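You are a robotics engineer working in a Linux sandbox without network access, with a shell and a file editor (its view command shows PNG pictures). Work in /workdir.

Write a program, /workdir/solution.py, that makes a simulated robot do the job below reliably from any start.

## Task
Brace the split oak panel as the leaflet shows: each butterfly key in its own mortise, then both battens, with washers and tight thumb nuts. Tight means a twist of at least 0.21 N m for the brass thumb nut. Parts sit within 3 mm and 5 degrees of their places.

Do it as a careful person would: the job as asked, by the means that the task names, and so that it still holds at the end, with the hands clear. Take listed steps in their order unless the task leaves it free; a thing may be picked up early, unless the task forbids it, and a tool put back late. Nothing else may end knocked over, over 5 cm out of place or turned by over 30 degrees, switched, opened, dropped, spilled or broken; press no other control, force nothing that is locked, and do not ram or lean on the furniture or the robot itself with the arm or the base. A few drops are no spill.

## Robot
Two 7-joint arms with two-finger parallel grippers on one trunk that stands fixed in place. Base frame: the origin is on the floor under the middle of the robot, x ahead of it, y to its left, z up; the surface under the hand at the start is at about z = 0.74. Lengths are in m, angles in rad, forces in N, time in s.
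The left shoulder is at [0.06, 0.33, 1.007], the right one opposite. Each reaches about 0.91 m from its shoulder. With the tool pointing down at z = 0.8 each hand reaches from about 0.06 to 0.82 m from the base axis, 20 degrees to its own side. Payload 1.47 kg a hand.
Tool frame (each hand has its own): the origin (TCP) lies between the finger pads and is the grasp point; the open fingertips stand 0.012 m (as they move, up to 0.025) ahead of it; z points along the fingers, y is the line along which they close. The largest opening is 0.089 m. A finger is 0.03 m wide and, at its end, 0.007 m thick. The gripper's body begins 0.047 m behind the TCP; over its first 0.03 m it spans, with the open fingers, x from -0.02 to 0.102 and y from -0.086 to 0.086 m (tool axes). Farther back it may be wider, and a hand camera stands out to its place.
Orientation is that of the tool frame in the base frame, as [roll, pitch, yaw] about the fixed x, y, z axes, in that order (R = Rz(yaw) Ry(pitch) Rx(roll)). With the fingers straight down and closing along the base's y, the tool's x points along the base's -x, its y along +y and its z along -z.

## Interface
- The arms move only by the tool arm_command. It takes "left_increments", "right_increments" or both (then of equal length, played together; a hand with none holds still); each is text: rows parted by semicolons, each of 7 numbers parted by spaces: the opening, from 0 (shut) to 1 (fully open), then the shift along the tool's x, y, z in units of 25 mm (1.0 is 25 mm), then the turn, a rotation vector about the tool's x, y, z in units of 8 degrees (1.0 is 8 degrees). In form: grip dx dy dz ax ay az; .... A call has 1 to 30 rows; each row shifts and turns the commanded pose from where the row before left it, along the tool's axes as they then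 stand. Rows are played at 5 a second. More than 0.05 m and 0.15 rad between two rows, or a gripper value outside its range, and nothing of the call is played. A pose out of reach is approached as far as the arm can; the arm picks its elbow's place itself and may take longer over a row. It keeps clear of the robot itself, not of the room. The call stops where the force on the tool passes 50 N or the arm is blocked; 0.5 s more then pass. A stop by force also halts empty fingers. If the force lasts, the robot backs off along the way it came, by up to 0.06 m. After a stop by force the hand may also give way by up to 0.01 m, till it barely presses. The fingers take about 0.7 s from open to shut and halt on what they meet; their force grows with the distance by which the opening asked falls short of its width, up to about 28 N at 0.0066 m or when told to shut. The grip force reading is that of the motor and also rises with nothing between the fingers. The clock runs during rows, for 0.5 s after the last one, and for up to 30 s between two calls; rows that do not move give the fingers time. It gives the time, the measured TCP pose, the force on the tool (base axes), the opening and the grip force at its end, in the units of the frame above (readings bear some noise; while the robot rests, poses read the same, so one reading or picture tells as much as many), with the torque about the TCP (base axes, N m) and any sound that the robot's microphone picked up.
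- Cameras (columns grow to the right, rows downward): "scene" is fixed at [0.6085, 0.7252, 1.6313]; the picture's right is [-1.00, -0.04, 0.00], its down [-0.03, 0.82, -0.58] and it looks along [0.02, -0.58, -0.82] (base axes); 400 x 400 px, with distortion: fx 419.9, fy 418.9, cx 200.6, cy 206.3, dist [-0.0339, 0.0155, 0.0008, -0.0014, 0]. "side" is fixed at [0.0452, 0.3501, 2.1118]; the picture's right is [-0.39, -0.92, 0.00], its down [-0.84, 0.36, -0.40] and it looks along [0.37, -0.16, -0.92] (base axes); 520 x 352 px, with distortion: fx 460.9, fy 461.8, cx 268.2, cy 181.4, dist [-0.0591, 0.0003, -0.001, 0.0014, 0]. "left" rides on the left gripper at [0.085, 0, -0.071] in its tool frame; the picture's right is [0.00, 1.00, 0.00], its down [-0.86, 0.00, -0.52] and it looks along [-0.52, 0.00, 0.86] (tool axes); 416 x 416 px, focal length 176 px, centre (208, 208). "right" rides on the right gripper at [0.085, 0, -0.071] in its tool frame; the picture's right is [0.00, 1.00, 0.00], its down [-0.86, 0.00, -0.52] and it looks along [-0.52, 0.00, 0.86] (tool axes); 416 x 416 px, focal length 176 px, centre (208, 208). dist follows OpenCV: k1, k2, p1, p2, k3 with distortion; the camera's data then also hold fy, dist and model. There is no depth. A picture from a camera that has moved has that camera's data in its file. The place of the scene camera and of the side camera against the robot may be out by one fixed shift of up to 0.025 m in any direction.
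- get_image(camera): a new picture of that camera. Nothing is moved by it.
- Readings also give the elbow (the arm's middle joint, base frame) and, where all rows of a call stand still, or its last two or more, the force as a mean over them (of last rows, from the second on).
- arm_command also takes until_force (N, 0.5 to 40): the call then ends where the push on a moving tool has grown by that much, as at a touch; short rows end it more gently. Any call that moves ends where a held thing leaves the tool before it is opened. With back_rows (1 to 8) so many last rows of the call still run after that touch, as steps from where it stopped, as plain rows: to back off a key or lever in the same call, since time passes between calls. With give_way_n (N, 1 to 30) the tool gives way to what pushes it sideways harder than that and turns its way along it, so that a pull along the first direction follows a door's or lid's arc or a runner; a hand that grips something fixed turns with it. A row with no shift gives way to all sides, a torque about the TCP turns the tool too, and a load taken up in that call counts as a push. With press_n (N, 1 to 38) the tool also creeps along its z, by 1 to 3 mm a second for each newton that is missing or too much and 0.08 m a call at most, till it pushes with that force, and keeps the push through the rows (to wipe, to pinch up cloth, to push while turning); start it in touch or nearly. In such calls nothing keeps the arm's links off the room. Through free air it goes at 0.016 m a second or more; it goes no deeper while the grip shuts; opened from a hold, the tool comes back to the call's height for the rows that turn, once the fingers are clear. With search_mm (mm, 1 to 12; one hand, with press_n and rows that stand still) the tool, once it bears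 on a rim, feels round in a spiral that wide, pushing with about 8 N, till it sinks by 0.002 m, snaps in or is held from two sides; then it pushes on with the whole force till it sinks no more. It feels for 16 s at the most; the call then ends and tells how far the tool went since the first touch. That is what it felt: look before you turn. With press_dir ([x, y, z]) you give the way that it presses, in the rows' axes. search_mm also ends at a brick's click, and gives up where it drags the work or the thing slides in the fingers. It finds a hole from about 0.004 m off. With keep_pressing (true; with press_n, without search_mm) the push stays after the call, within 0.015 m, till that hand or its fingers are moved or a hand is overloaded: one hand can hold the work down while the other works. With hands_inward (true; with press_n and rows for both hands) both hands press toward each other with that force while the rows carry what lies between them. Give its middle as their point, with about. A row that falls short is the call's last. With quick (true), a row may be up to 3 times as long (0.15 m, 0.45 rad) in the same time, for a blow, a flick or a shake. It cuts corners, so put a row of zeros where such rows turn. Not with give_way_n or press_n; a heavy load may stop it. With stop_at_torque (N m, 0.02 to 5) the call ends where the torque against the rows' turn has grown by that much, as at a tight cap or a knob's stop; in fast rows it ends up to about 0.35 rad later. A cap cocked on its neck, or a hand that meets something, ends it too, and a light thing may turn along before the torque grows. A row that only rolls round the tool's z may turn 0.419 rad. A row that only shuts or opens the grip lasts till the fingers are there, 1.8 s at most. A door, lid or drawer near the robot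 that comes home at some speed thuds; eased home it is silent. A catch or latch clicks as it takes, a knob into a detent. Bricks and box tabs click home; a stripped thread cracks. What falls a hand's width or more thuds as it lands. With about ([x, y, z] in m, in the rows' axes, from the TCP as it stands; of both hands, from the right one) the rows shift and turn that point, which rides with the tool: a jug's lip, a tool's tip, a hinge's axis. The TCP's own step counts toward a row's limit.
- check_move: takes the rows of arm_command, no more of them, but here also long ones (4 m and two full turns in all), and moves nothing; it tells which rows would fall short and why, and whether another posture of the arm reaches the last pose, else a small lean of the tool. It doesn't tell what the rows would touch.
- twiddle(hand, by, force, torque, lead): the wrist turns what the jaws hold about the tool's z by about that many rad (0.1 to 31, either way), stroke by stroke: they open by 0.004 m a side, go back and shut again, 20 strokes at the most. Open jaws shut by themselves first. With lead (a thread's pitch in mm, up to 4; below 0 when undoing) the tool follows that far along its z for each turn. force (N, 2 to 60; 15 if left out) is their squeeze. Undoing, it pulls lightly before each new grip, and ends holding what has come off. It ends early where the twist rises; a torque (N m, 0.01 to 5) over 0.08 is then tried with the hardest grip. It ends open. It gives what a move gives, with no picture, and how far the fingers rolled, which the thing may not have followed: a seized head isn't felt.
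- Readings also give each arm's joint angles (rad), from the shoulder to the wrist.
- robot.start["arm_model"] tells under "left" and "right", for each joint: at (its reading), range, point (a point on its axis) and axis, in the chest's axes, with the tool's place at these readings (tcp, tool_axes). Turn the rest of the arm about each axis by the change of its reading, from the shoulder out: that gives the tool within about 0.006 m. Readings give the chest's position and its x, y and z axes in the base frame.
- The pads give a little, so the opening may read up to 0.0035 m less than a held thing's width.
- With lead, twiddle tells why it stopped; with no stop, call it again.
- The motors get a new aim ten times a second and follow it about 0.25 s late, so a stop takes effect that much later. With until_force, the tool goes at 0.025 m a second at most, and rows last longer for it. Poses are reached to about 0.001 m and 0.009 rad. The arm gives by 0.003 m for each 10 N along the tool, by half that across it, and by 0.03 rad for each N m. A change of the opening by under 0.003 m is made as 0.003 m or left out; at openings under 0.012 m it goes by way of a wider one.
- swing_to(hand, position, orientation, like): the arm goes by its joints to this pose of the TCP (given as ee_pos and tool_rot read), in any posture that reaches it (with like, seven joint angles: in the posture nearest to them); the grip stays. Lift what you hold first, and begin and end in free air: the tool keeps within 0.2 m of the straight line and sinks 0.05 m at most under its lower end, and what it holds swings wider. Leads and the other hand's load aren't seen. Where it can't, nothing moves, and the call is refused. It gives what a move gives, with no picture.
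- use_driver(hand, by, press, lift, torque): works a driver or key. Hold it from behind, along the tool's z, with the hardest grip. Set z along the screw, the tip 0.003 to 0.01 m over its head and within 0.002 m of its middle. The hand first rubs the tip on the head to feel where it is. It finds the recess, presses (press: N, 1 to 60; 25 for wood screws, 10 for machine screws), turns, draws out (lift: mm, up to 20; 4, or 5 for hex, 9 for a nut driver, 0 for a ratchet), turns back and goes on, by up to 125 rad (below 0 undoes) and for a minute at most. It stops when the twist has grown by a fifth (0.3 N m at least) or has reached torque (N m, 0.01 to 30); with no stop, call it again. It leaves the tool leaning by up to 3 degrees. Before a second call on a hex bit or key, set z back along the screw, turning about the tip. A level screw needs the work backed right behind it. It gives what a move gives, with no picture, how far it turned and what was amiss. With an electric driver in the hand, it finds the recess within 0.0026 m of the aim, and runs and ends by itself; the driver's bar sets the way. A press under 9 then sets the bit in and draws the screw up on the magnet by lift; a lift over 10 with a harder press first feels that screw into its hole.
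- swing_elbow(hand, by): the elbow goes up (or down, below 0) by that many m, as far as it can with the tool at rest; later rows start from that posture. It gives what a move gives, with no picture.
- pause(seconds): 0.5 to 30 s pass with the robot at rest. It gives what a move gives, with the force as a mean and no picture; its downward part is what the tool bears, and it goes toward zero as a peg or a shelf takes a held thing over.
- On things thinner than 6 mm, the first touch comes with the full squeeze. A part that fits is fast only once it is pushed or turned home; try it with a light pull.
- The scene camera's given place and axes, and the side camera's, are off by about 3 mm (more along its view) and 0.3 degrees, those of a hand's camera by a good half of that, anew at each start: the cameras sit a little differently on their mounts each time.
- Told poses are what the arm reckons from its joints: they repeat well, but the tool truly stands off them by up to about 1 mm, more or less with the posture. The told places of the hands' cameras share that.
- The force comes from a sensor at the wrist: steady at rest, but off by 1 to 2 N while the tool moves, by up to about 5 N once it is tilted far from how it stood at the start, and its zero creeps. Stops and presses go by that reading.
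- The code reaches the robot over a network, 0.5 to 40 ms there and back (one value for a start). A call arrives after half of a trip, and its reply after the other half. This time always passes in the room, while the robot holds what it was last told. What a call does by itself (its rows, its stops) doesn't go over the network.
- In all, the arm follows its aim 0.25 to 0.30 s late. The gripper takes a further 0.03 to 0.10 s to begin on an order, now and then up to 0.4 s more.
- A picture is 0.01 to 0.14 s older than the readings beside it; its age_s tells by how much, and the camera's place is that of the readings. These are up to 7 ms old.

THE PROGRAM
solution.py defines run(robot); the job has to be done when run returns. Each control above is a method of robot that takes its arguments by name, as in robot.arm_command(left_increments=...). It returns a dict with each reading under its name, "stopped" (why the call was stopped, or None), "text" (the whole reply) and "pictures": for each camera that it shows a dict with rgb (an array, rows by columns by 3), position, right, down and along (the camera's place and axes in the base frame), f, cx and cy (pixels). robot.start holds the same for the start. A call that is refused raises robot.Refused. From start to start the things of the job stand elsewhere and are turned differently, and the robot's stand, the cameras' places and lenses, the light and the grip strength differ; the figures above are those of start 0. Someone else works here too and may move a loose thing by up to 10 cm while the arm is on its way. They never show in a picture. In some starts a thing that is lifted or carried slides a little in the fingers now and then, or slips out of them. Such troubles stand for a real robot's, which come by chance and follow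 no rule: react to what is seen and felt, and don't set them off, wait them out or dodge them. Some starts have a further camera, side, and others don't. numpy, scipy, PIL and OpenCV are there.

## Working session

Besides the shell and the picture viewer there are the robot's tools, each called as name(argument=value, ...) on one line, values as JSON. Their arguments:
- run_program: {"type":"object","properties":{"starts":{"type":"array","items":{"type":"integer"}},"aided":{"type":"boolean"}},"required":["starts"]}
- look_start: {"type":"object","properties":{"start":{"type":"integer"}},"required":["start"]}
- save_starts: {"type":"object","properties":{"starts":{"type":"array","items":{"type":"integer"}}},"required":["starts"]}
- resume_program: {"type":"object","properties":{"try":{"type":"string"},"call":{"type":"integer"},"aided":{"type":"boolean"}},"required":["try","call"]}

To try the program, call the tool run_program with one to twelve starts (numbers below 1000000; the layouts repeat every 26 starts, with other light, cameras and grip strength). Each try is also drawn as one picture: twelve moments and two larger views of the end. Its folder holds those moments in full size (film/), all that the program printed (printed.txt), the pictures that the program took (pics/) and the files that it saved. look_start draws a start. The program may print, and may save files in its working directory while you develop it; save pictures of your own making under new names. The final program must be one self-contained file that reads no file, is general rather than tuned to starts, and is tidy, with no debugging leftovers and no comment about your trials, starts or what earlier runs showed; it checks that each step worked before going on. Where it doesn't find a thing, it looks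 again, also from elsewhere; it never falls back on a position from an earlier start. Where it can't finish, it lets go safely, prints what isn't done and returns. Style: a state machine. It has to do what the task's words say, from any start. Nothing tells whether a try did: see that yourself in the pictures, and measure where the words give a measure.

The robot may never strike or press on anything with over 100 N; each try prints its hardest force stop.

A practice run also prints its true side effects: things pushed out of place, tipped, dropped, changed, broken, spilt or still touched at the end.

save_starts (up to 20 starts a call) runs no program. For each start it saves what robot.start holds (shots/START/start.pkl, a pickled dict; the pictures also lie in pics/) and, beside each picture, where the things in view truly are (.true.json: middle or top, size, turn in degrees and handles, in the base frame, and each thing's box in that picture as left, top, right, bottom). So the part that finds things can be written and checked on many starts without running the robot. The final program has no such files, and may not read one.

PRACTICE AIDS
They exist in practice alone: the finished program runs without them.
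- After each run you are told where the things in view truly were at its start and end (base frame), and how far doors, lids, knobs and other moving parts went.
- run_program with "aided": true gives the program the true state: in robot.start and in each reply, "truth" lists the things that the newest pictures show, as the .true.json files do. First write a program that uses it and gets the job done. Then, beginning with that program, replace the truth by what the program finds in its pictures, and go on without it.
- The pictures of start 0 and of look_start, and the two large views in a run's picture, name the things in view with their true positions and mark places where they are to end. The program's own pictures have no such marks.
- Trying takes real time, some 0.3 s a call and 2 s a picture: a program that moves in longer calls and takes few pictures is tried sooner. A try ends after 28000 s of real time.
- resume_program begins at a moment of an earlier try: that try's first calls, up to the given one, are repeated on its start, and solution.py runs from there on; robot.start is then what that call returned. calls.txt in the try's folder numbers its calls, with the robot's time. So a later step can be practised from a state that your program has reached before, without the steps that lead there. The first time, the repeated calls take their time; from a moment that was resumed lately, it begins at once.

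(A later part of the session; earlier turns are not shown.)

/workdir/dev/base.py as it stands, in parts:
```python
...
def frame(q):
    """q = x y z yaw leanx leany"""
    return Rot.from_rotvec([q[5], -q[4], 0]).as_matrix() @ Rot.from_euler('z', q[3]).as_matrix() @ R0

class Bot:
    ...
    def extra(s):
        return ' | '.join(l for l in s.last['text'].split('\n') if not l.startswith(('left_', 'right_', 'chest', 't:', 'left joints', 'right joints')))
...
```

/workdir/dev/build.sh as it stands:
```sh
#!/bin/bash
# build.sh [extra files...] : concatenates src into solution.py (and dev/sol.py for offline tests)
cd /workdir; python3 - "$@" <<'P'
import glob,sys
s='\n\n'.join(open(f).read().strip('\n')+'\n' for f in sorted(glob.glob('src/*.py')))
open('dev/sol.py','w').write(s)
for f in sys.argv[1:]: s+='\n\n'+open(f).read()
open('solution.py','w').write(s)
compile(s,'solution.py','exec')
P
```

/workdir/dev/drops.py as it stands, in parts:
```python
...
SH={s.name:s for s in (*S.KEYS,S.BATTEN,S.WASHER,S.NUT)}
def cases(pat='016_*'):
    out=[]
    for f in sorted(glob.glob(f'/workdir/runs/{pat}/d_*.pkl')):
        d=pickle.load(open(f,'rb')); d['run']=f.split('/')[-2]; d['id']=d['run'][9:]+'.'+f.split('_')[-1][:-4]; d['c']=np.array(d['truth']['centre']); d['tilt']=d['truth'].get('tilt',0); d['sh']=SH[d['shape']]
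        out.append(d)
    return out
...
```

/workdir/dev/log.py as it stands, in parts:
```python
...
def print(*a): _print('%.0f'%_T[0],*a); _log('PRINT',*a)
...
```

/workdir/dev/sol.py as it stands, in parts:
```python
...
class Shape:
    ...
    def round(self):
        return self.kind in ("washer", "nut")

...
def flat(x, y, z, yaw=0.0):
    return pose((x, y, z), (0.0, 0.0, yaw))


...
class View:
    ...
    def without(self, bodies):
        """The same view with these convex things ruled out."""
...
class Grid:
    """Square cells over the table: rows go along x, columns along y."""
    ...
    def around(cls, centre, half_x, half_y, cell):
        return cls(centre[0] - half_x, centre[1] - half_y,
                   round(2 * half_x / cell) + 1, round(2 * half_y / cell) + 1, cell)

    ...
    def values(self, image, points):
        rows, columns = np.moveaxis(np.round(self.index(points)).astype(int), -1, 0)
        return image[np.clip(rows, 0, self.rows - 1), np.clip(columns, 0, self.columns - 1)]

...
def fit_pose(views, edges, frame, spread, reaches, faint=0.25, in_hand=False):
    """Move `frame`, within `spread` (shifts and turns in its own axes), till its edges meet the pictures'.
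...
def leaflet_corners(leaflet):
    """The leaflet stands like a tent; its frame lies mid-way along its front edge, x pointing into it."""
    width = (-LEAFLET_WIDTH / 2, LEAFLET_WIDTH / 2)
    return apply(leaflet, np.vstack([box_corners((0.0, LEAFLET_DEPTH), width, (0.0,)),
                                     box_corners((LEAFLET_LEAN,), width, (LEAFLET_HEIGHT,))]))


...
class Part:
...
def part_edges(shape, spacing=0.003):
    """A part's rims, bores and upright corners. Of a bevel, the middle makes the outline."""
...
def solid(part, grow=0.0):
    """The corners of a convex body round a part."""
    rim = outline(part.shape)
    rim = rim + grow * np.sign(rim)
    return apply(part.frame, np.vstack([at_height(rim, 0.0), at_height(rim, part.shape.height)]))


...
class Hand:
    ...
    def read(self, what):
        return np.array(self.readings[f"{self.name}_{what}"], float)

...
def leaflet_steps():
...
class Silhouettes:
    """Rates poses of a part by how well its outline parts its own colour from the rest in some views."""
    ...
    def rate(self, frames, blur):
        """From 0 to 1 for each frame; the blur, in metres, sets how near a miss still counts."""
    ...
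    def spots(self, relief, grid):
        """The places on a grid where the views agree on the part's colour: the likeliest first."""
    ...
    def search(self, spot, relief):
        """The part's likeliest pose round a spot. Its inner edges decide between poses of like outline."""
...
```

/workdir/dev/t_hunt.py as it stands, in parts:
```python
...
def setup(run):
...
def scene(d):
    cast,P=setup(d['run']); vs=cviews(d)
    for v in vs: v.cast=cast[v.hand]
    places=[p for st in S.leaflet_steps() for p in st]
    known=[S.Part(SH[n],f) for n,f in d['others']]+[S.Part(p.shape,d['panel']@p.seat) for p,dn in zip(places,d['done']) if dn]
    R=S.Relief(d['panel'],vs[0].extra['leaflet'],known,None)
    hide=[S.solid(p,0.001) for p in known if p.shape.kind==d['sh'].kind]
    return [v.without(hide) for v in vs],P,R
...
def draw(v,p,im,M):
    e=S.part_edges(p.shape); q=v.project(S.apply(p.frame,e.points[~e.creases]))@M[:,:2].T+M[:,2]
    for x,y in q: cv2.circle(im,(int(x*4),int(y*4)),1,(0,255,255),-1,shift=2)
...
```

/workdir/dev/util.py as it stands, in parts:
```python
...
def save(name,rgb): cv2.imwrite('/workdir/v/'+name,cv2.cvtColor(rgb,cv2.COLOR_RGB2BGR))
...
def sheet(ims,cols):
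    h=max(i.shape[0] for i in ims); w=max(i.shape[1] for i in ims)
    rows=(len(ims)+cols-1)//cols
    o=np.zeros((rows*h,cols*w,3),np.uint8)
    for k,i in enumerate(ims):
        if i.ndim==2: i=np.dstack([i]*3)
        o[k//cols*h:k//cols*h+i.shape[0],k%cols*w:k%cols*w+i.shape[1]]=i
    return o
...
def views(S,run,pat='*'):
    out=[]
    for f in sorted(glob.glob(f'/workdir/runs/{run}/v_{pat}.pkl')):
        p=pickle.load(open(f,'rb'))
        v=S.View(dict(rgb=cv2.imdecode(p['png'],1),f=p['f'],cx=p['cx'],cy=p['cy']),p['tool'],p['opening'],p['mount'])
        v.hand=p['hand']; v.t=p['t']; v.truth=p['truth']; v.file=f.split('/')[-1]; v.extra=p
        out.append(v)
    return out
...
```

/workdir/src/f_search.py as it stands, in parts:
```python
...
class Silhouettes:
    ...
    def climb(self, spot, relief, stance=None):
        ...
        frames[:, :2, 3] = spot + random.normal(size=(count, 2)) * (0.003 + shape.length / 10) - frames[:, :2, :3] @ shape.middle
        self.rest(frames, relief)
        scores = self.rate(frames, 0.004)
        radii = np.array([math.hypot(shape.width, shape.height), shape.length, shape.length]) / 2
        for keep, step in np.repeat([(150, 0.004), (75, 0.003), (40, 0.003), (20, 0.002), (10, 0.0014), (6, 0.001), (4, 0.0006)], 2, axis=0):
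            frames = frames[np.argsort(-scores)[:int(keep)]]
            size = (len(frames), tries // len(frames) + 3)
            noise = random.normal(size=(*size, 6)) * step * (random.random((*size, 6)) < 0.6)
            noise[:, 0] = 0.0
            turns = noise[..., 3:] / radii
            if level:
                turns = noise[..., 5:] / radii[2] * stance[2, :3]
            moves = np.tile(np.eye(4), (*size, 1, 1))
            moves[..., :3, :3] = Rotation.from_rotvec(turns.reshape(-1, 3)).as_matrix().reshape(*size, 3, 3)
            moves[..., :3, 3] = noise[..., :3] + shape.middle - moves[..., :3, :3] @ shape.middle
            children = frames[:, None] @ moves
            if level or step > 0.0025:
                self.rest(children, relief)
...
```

View /workdir/v/a.png

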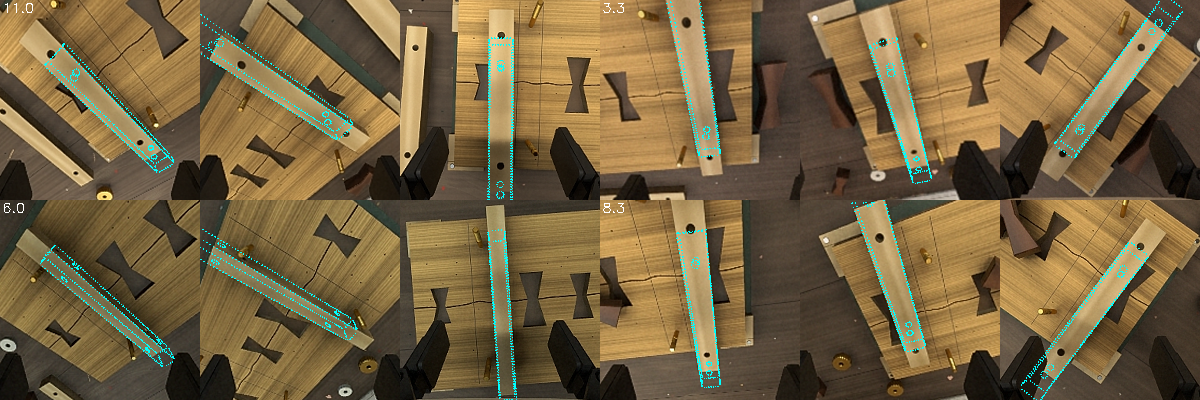

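```bash
cd /workdir/dev; cat > t_x.py <<'P'
from t_hunt import *
for d in cases():
    if d['sh'] is not S.BATTEN or min(d['tilt'],180-d['tilt'])>5: continue
    vs,P,R=scene(d); Z=S.Silhouettes(vs[1:6],d['sh'],P)
    c=d['c']; F=S.flat(c[0],c[1],c[2]-.009,np.radians(d['truth']['yaw']+90))
    fr=np.array([F@S.flat(x,0,0) for x in np.arange(-.04,.041,.01)])
    print(d['id'],np.round(Z.rate(fr,.003)*100),np.round(Z.rate(fr,.0012)*100), [round(S.fit_pose(vs[1:6],S.part_edges(S.BATTEN),f,(.002,.002,.002,.002,.002,.1),(4,3,2)).match,2) for f in fr[[1,4,7]]])
P
python3 t_x.py
```

```text
10.4 [45. 51. 50. 54. 62. 55. 51. 53. 46.] [38. 45. 43. 46. 53. 47. 44. 45. 40.] [np.float64(0.64), np.float64(0.79), np.float64(0.65)]
11.0 [51. 53. 55. 58. 67. 61. 55. 54. 50.] [40. 42. 44. 46. 53. 48. 44. 45. 39.] [np.float64(0.62), np.float64(0.77), np.float64(0.65)]
12.0 [57. 63. 64. 70. 78. 71. 65. 64. 57.] [37. 43. 41. 45. 51. 45. 40. 42. 36.] [np.float64(0.66), np.float64(0.78), np.float64(0.66)]
12.4 [52. 58. 59. 64. 71. 64. 58. 57. 52.] [44. 52. 50. 55. 61. 55. 50. 49. 44.] [np.float64(0.69), np.float64(0.86), np.float64(0.7)]
15.2 [49. 54. 54. 61. 67. 58. 53. 51. 47.] [38. 43. 41. 47. 52. 45. 39. 39. 35.] [np.float64(0.61), np.float64(0.73), np.float64(0.58)]
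15.5 [61. 67. 67. 73. 82. 73. 66. 65. 58.] [43. 49. 48. 52. 59. 52. 46. 48. 41.] [np.float64(0.59), np.float64(0.71), np.float64(0.61)]
3.3 [49. 55. 55. 60. 67. 61. 56. 56. 52.] [34. 41. 40. 45. 52. 46. 42. 44. 39.] [np.float64(0.71), np.float64(0.82), np.float64(0.69)]
6.1 [46. 50. 50. 57. 65. 59. 54. 53. 49.] [34. 39. 38. 45. 52. 47. 43. 44. 40.] [np.float64(0.57), np.float64(0.68), np.float64(0.58)]
8.1 [51. 58. 56. 63. 69. 61. 57. 55. 50.] [42. 48. 47. 52. 57. 51. 47. 47. 40.] [np.float64(0.63), np.float64(0.76), np.float64(0.63)]
8.3 [51. 56. 56. 63. 69. 62. 56. 58. 53.] [42. 47. 46. 52. 58. 51. 48. 50. 44.] [np.float64(0.77), np.float64(0.93), np.float64(0.75)]
```

```bash
cd /workdir/dev; python3 - <<'P'
p='/workdir/src/f_search.py'; s=open(p).read()
s=s.replace("""            noise[:, 0] = 0.0
""","""            noise[:, 1::3, 0] *= shape.length / shape.width
            noise[:, 0] = 0.0
""")
open(p,'w').write(s)
P
./build.sh dev/log.py; python3 t_hunt.py 2>&1 | grep -E "BAD|batten|thumb" | cut -c1-170
```

```text
10.3  small k  90  sc 0.44 [0.6 0.7 1.7] -10 L0:m0.51/s0.47 L89:m0.66/s0.54 80:m0.70/s0.63 100:m0.62/s0.63 1.9s BAD
10.4  batten    0  sc 0.45 [-0.8 -0.7  1.1] 0 L0:m0.79/s0.57 179:m0.80/s0.58 0:m0.80/s0.57 1.0s 
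10.5  batten  148  sc 0.50 [-0.5 -0.7  0.4] 2 145:m0.85/s0.58 34:m0.85/s0.58 0.9s 
11.0  batten  180  sc 0.45 [-1.3 -0.2 -0.2] 0 L0:m0.77/s0.58 L89:m0.57/s0.47 179:m0.77/s0.59 0:m0.77/s0.59 1.3s 
12.0  batten    0  sc 0.52 [ 0.4 -0.8  1.4] 0 L0:m0.81/s0.64 48:m0.51/s0.67 131:m0.50/s0.63 1.4s 
12.4  batten  180  sc 0.53 [ 0.3  0.3 -0.2] 0 L0:m0.86/s0.61 L89:m0.35/s0.40 179:m0.85/s0.61 0:m0.85/s0.61 1.6s 
15.2  batten    0  sc 0.41 [-0.6 -0.8  0.1] 0 L0:m0.73/s0.56 178:m0.71/s0.56 1:m0.71/s0.56 1.4s 
15.5  batten    0  sc 0.46 [-0.1 -0.5  0.5] 0 L0:m0.71/s0.64 15:m0.53/s0.62 162:m0.53/s0.62 1.2s 
3.3   batten    0  sc 0.51 [ 0.7 -0.7  2.1] 0 L0:m0.82/s0.62 55:m0.55/s0.62 125:m0.54/s0.59 1.3s 
3.5   batten   90  sc 0.32 [-0.  -0.3 -0.2] -0 L90:m0.58/s0.55 89:m0.59/s0.55 90:m0.59/s0.54 3.0s 
4.1   thumb n   0  sc 0.51 [-0.3 -0.9 -0.2] 0 L0:m0.72/s0.72 L179:m0.53/s0.72 176:m0.56/s0.73 4:m0.71/s0.72 1.3s 
4.2   thumb n   0  sc 0.39 [-0.5 -0.6  1.6] 5 5:m0.64/s0.61 173:m0.48/s0.60 1.0s 
4.3   thumb n   0  sc 0.39 [-0.1  0.4  0.9] 3 3:m0.71/s0.55 172:m0.53/s0.54 1.0s 
5.0   thumb n 180  sc 0.55 [-0.4  0.5  0.4] -0 L0:m0.72/s0.74 L179:m0.76/s0.72 4:m0.73/s0.73 179:m0.74/s0.71 1.2s 
5.3   thumb n  55  sc 0.42 [ 0.3 -0.2 -0.7] 2 L0:m0.51/s0.56 56:m0.58/s0.73 141:m0.34/s0.57 1.1s 
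5.4   thumb n   0  sc 0.45 [-0.7  0.3  1. ] 6 L179:m0.56/s0.65 6:m0.70/s0.65 175:m0.53/s0.65 1.1s BAD
5.7   thumb n  32  sc 0.61 [ 0.8 -0.6  0.2] 3 34:m0.77/s0.79 151:m0.47/s0.75 2.2s 
6.0   batten   90  sc 0.42 [ 0.  -0.5  0.2] -0 L0:m0.50/s0.42 L90:m0.75/s0.56 84:m0.61/s0.55 95:m0.61/s0.55 1.5s 
6.1   batten    0  sc 0.38 [-0.1 -0.1  1.4] 0 L0:m0.68/s0.56 L89:m0.51/s0.45 50:m0.58/s0.59 129:m0.58/s0.56 1.5s 
8.1   batten    0  sc 0.46 [-0.3  0.1  1.2] 0 L0:m0.76/s0.60 179:m0.76/s0.61 0:m0.76/s0.60 1.2s 
8.3   batten    0  sc 0.55 [-0.1 -0.   0.2] 0 L0:m0.93/s0.59 47:m0.51/s0.63 132:m0.50/s0.59 1.2s 
```

```bash
cd /workdir/dev; cat > t_hover.py <<'P'
from drops import *
import collections
res=collections.defaultdict(list); rng=np.random.default_rng(0)
for run in sorted(glob.glob('/workdir/runs/015_*')):
    run=run.split('/')[-1]
    for v in views(S,run,'*_pick'):
        n,F=v.extra['part']; sh=SH[n]
        f=S.fit_pose([v],S.part_edges(sh),F,(.002,.002,.0005,.002,.002,.03),(4,3,2))
        G=F@S.flat(*rng.normal(size=2)*.02,0,rng.normal()*.3)
        g=S.fit_pose([v],S.part_edges(sh),G,(.002,.002,.0005,.002,.002,.03),(4,3,2))
        d=np.linalg.norm(f.frame[:2,3]-F[:2,3])*1000
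        res[sh.kind].append((f.match,d,g.match if np.linalg.norm(G[:2,3]-F[:2,3])>.008 else 0,f.seen))
        if f.match<.6 or d>1.5: print(run,v.file,n,'%.2f %.1f seen %.2f'%(f.match,d,f.seen))
for k,r in res.items():
    r=np.array(r); print(k,len(r),'match pct',np.percentile(r[:,0],[5,10,25,50]).round(2).tolist(),'d',np.percentile(r[:,1],[50,90]).round(2).tolist(),'absent',np.percentile(r[:,2],[50,90,100]).round(2).tolist())
P
python3 t_hover.py; grep -h "fit check" ../runs/015_*/log.txt | awk '{print $(NF-2)}' | sort -n | awk '{a[NR]=$1} END{print NR,a[1],a[2],a[3],a[5],a[int(NR/10)],a[int(NR/2)]}'
```

```text
015_start10 v_103_l_pick.pkl thumb nut 0.55 1.8 seen 0.24
015_start10 v_108_l_pick.pkl thumb nut 0.56 1.8 seen 0.24
015_start10 v_113_l_pick.pkl thumb nut 0.58 1.1 seen 0.24
015_start10 v_118_l_pick.pkl thumb nut 0.56 1.1 seen 0.24
015_start10 v_123_l_pick.pkl thumb nut 0.60 1.6 seen 0.24
015_start11 v_036_l_pick.pkl large key 0.43 2.4 seen 0.35
015_start11 v_071_l_pick.pkl large key 0.43 2.3 seen 0.35
015_start11 v_082_l_pick.pkl large key 0.53 2.4 seen 0.35
015_start11 v_093_l_pick.pkl large key 0.41 3.4 seen 0.35
015_start11 v_107_l_pick.pkl large key 0.44 3.2 seen 0.35
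015_start11 v_118_l_pick.pkl large key 0.49 2.8 seen 0.35
015_start12 v_042_l_pick.pkl medium key 0.55 0.7 seen 0.30
015_start13 v_085_l_pick.pkl thumb nut 0.75 2.1 seen 0.24
015_start13 v_097_l_pick.pkl thumb nut 0.77 1.7 seen 0.22
015_start3 v_018_r_pick.pkl extra large key 0.74 1.6 seen 0.35
015_start3 v_050_l_pick.pkl batten 0.54 1.0 seen 0.25
015_start3 v_062_l_pick.pkl washer 0.58 0.7 seen 0.29
015_start3 v_094_l_pick.pkl thumb nut 0.68 2.4 seen 0.24
015_start5 v_059_r_pick.pkl batten 0.56 0.5 seen 0.25
015_start6 v_024_l_pick.pkl large key 0.88 1.7 seen 0.35
015_start8 v_055_l_pick.pkl batten 0.58 1.1 seen 0.26
015_start8 v_091_r_pick.pkl thumb nut 0.76 1.7 seen 0.24
key 63 match pct [0.45, 0.56, 0.69, 0.81] d [0.7, 1.71] absent [0.38, 0.51, 0.57]
batten 16 match pct [0.56, 0.57, 0.72, 0.86] d [0.54, 1.12] absent [0.31, 0.45, 0.63]
washer 38 match pct [0.65, 0.7, 0.73, 0.74] d [0.54, 0.94] absent [0.36, 0.5, 0.53]
nut 36 match pct [0.56, 0.59, 0.68, 0.75] d [1.09, 1.76] absent [0.37, 0.46, 0.61]
104 0.56 0.57 0.57 0.60 0.64 0.77
```

```bash
cd /workdir/dev; cat > t_hover.py <<'P'
from t_hunt import *
import collections
res=collections.defaultdict(list); rng=np.random.default_rng(0)
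places={p.name:p for st in S.leaflet_steps() for p in st}
for run in sorted(glob.glob('/workdir/runs/015_*')):
    run=run.split('/')[-1]; cast,P=setup(run)
    for v in views(S,run,'*_pick'):
        n,F=v.extra['part']; sh=SH[n]; v.cast=cast[v.hand]
        G=F@S.flat(*rng.normal(size=2)*.02,0,rng.normal()*.3)
        a,b=S.Silhouettes([v],sh,P).rate(np.array([F,G]),.002)
        res['hover',sh.kind].append((a,b if np.linalg.norm(G[:2,3]-F[:2,3])>.008 else 0))
        if a<.45: print(run,v.file,n,'%.2f'%a)
    prev=None
    for v,w in zip(views(S,run,'*_check'),views(S,run,'*_checkD')):
        pl=places[v.extra['place']]; F=v.extra['panel']@pl.seat; v.cast=w.cast=cast[v.hand]
        Z=S.Silhouettes([v,w],pl.shape,P)
        a=Z.rate(F[None],.0015)[0]
        other=[q for q in places.values() if q.shape.kind==pl.shape.kind and q.name not in v.extra['done'] and q is not pl]
        b=max([S.Silhouettes([v,w],q.shape,P).rate((v.extra['panel']@q.seat)[None],.0015)[0] for q in other]+[0])
        f=S.fit_pose([v,w],S.part_edges(pl.shape),F,(.003,)*3+(.05,)*3,(5,3,2)); d=np.linalg.inv(F)@f.frame
        res['check',pl.shape.kind].append((a,b,np.linalg.norm(d[:2,3])*1000,d[2,3]*1000,np.degrees(np.arccos(d[2,2])),f.match))
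for k,r in sorted(res.items()):
    r=np.array(r); print(k,len(r),'present',np.percentile(r[:,0],[0,5,10,25,50]).round(2).tolist(),'absent',np.percentile(r[:,1],[50,90,100]).round(2).tolist())
    if k[0]=='check': print('    xy,z,tilt,match min/med/max',[np.percentile(r[:,j],[0,50,100]).round(2).tolist() for j in (2,3,4,5)])
P
python3 t_hover.py
```

```text
015_start11 v_018_r_pick.pkl extra large key 0.34
015_start11 v_036_l_pick.pkl large key 0.03
015_start11 v_071_l_pick.pkl large key 0.04
015_start11 v_082_l_pick.pkl large key 0.03
015_start11 v_093_l_pick.pkl large key 0.03
015_start11 v_107_l_pick.pkl large key 0.03
015_start11 v_118_l_pick.pkl large key 0.04
015_start12 v_024_l_pick.pkl medium key 0.41
015_start13 v_105_l_pick.pkl thumb nut 0.44
015_start3 v_030_l_pick.pkl large key 0.39
015_start5 v_018_r_pick.pkl extra large key 0.36
015_start8 v_018_r_pick.pkl extra large key 0.30
015_start8 v_043_l_pick.pkl small key 0.43
015_start8 v_067_l_pick.pkl washer 0.43
015_start9 v_024_l_pick.pkl small key 0.44
('check', 'batten') 16 present [0.56, 0.58, 0.6, 0.61, 0.64] absent [0.0, 0.03, 0.03]
    xy,z,tilt,match min/med/max [[0.3, 0.7, 1.44], [0.03, 2.44, 2.94], [0.31, 1.38, 1.91], [0.84, 0.87, 0.91]]
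('check', 'key') 43 present [0.49, 0.53, 0.53, 0.54, 0.56] absent [0.02, 0.05, 0.12]
    xy,z,tilt,match min/med/max [[0.15, 1.34, 3.52], [-0.98, 0.13, 1.83], [0.25, 1.22, 8.11], [0.59, 0.74, 0.86]]
('check', 'nut') 18 present [0.54, 0.61, 0.63, 0.7, 0.72] absent [0.02, 0.16, 0.31]
    xy,z,tilt,match min/med/max [[0.17, 0.69, 1.92], [-1.26, -0.1, 1.28], [1.98, 3.82, 5.19], [0.62, 0.77, 0.88]]
('check', 'washer') 27 present [0.55, 0.59, 0.61, 0.66, 0.71] absent [0.0, 0.01, 0.02]
    xy,z,tilt,match min/med/max [[0.06, 0.67, 1.48], [-1.77, -0.12, 1.85], [0.38, 1.21, 2.31], [0.7, 0.77, 0.83]]
('hover', 'batten') 16 present [0.62, 0.64, 0.65, 0.66, 0.67] absent [0.11, 0.2, 0.26]
('hover', 'key') 63 present [0.03, 0.03, 0.31, 0.49, 0.6] absent [0.06, 0.18, 0.26]
('hover', 'nut') 36 present [0.44, 0.52, 0.54, 0.68, 0.75] absent [0.0, 0.06, 0.16]
('hover', 'washer') 38 present [0.43, 0.47, 0.51, 0.58, 0.67] absent [0.04, 0.15, 0.28]
```

```bash
cd /workdir/dev; python3 - <<'P'
from t_hunt import *
ims=[]
for run,ks in (('015_start11',(35,36,70,71)),('015_start8',(17,18))):
  for k in ks:
    v=views(S,run,'%03d_*'%k)[0]; n,F=v.extra['part']; im=u8(v.rgb).copy(); draw(v,S.Part(SH[n],F),im,np.float32([[1,0,0],[0,1,0]])); ims.append(im)
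save('a.png',sheet(ims,3))
P
grep -E "PRINT|grip |sight" ../runs/015_start11/log.txt | head -30 | cut -c1-150
```

```text
  79.4 #40   sight extra large key ('0.82', array([ 0.5, -1.5]))
  82.3 #42   sight extra large key ('0.54', array([ 0.5, -0.5]))
  89.0 #47   grip extra large key [ 491.9 -116.2] right tilt 0.0 roll 0.0 w 75 cost 0.30 extra large key
 112.2 #63   sight large key ('0.86', array([ 0., -1.]))
 115.7 #65   sight large key ('0.83', array([1., 2.]))
 121.6 #69   grip large key [683.4 522.3] left tilt 0.0 roll 0.0 w 64 cost 0.11 large key
 127.0 #70 PRINT fit: the left hand did not get where it was sent (stopped in row 25 (left hand): the held thing left the tool; the commanded pose is 
 171.1 #95   sight large key ('0.48', array([-3.,  9.]))
 174.7 #97   sight large key None
 179.6 #101 PRINT pick: the fingers closed to 38 mm, which is not the large key
 224.4 #125   sight large key None
 224.4 #125 PRINT the large key is no longer where it was; looking round for it
 229.2 #129   grip large key [510. 695.] left tilt 0.0 roll 0.0 w 64 cost 0.29 large key
 272.4 #151   sight large key None
 272.4 #151 PRINT the large key is no longer where it was; looking round for it
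 276.9 #155   grip large key [510. 695.] left tilt 0.0 roll 0.0 w 64 cost 0.26 large key
 321.0 #177   sight large key ('0.47', array([-3., 12.]))
 324.7 #179   sight large key None
 329.6 #182 PRINT pick: the fingers closed to 0 mm, which is not the large key
 375.0 #206   sight large key ('0.48', array([-3., 13.]))
 378.7 #208   sight large key None
 384.7 #213 PRINT pick: the fingers closed to 0 mm, which is not the large key
 430.4 #237   sight large key ('0.49', array([-2., 10.]))
 434.1 #239   sight large key None
 438.6 #242 PRINT pick: the fingers closed to 0 mm, which is not the large key
 484.2 #266   sight large key None
 484.2 #266 PRINT the large key is no longer where it was; looking round for it
 488.4 #270   grip large key [560. 697.] left tilt 0.0 roll 0.0 w 64 cost 0.23 large key
 491.5 #272   sight large key ('0.50', array([2., 2.]))
 495.2 #274   sight large key None
```

View /workdir/v/a.png

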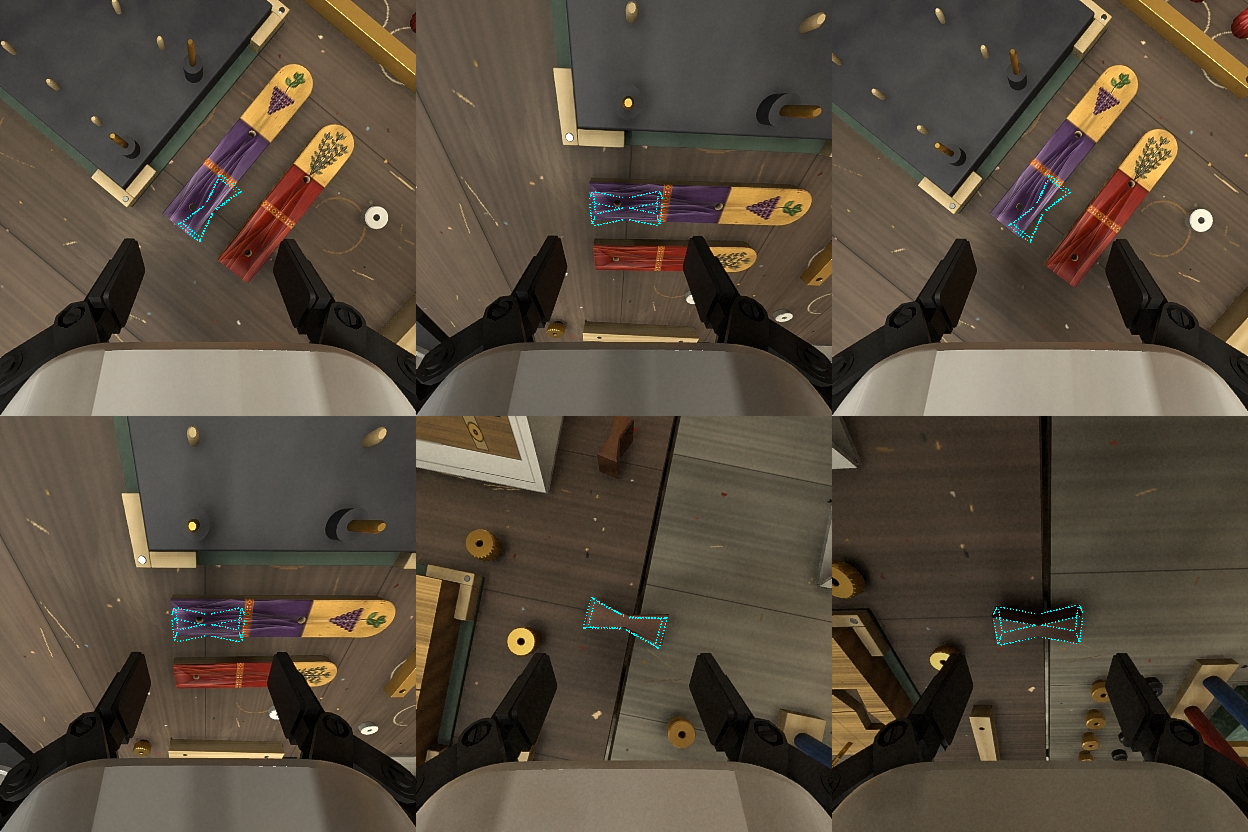

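```bash
cd /workdir/dev; cat > t_wide.py <<'P'
from t_hunt import *
import collections
rank=collections.Counter(); worst=collections.defaultdict(list)
for d in cases():
    vs,P,R=scene(d); L=vs[0].extra['leaflet']
    vs=[v.without([S.leaflet_corners(L)]) for v in vs]
    line='%-5s %-7s %3d far %.2f'%(d['id'],d['shape'][:7],d['tilt'],np.linalg.norm(d['at'][:2]-d['c'][:2]))
    for name,use in (('0',[0]),('067',[0,6,7])):
        Z=S.Silhouettes([vs[k] for k in use],d['sh'],P)
        sp=Z.spots(R,S.Grid.around(d['at'],.3,.3,0.003))
        k=next((k for k,s in enumerate(sp) if np.linalg.norm(s-d['c'][:2])<0.008+d['sh'].length*.4),-1)
        rank[name,k]+=1; line+=' | %s rank %d of %d'%(name,k,len(sp))+(' off %.0f'%(1000*np.linalg.norm(sp[k]-d['c'][:2])) if k>=0 else '')
    if k!=0: print(line,[np.round(s-d['panel'][:2,3],2).tolist() for s in sp[:k]])
    if len(sys.argv)>1:
        true=S.Part(d['sh'],np.eye(4)); Z=S.Silhouettes(vs[1:6],d['sh'],P); p=Z.search(d['c'][:2],R)
        Z=S.Silhouettes([v.without([S.solid(p,.003)]) for v in vs[1:6]],d['sh'],P)
        for s in Z.spots(R,S.Grid.around(d['aim'],.1,.1,0.002))[:2]:
            q=Z.search(s,R); worst[d['sh'].kind].append((round(float(q.score),2),d['id'],np.round(q.frame[:3,3]-d['panel'][:3,3],3).tolist()))
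print(sorted(rank.items()))
for k,w in worst.items(): print(k,len(w),sorted(w)[::-1][:5])
P
python3 t_wide.py 1
```

```text
4.4   washer    0 far 0.05 | 0 rank 0 of 20 off 1 | 067 rank 1 of 40 off 1 [[0.17, -0.13]]
4.5   washer    0 far 0.03 | 0 rank 1 of 39 off 2 | 067 rank 1 of 50 off 1 [[0.17, -0.14]]
[(('0', 0), 53), (('0', 1), 2), (('067', 0), 53), (('067', 1), 2)]
key 21 [(0.38, '8.4', [0.233, -0.187, 0.056]), (0.16, '8.2', [-0.013, 0.016, 0.025]), (0.15, '6.3', [0.317, 0.261, -0.018]), (0.11, '3.4', [0.168, -0.106, -0.018]), (0.09, '8.0', [-0.011, 0.019, 0.017])]
batten 20 [(0.24, '6.0', [0.168, 0.155, 0.095]), (0.2, '12.4', [-0.022, -0.19, -0.007]), (0.14, '12.0', [-0.001, -0.184, -0.017]), (0.13, '15.5', [0.109, -0.12, -0.01]), (0.13, '11.0', [0.006, 0.183, -0.003])]
washer 14 [(0.27, '4.0', [0.21, -0.174, 0.004]), (0.25, '5.5', [0.217, 0.188, 0.034]), (0.2, '4.0', [0.21, -0.063, -0.017]), (0.08, '4.5', [-0.105, -0.101, -0.012]), (0.07, '7.0', [-0.104, 0.072, -0.022])]
nut 13 [(0.29, '4.1', [0.066, 0.071, 0.025]), (0.26, '4.2', [0.065, 0.071, 0.027]), (0.15, '5.7', [0.074, -0.097, 0.032]), (0.1, '4.3', [0.005, -0.007, 0.003]), (0.08, '5.4', [0.073, -0.098, 0.03])]
```

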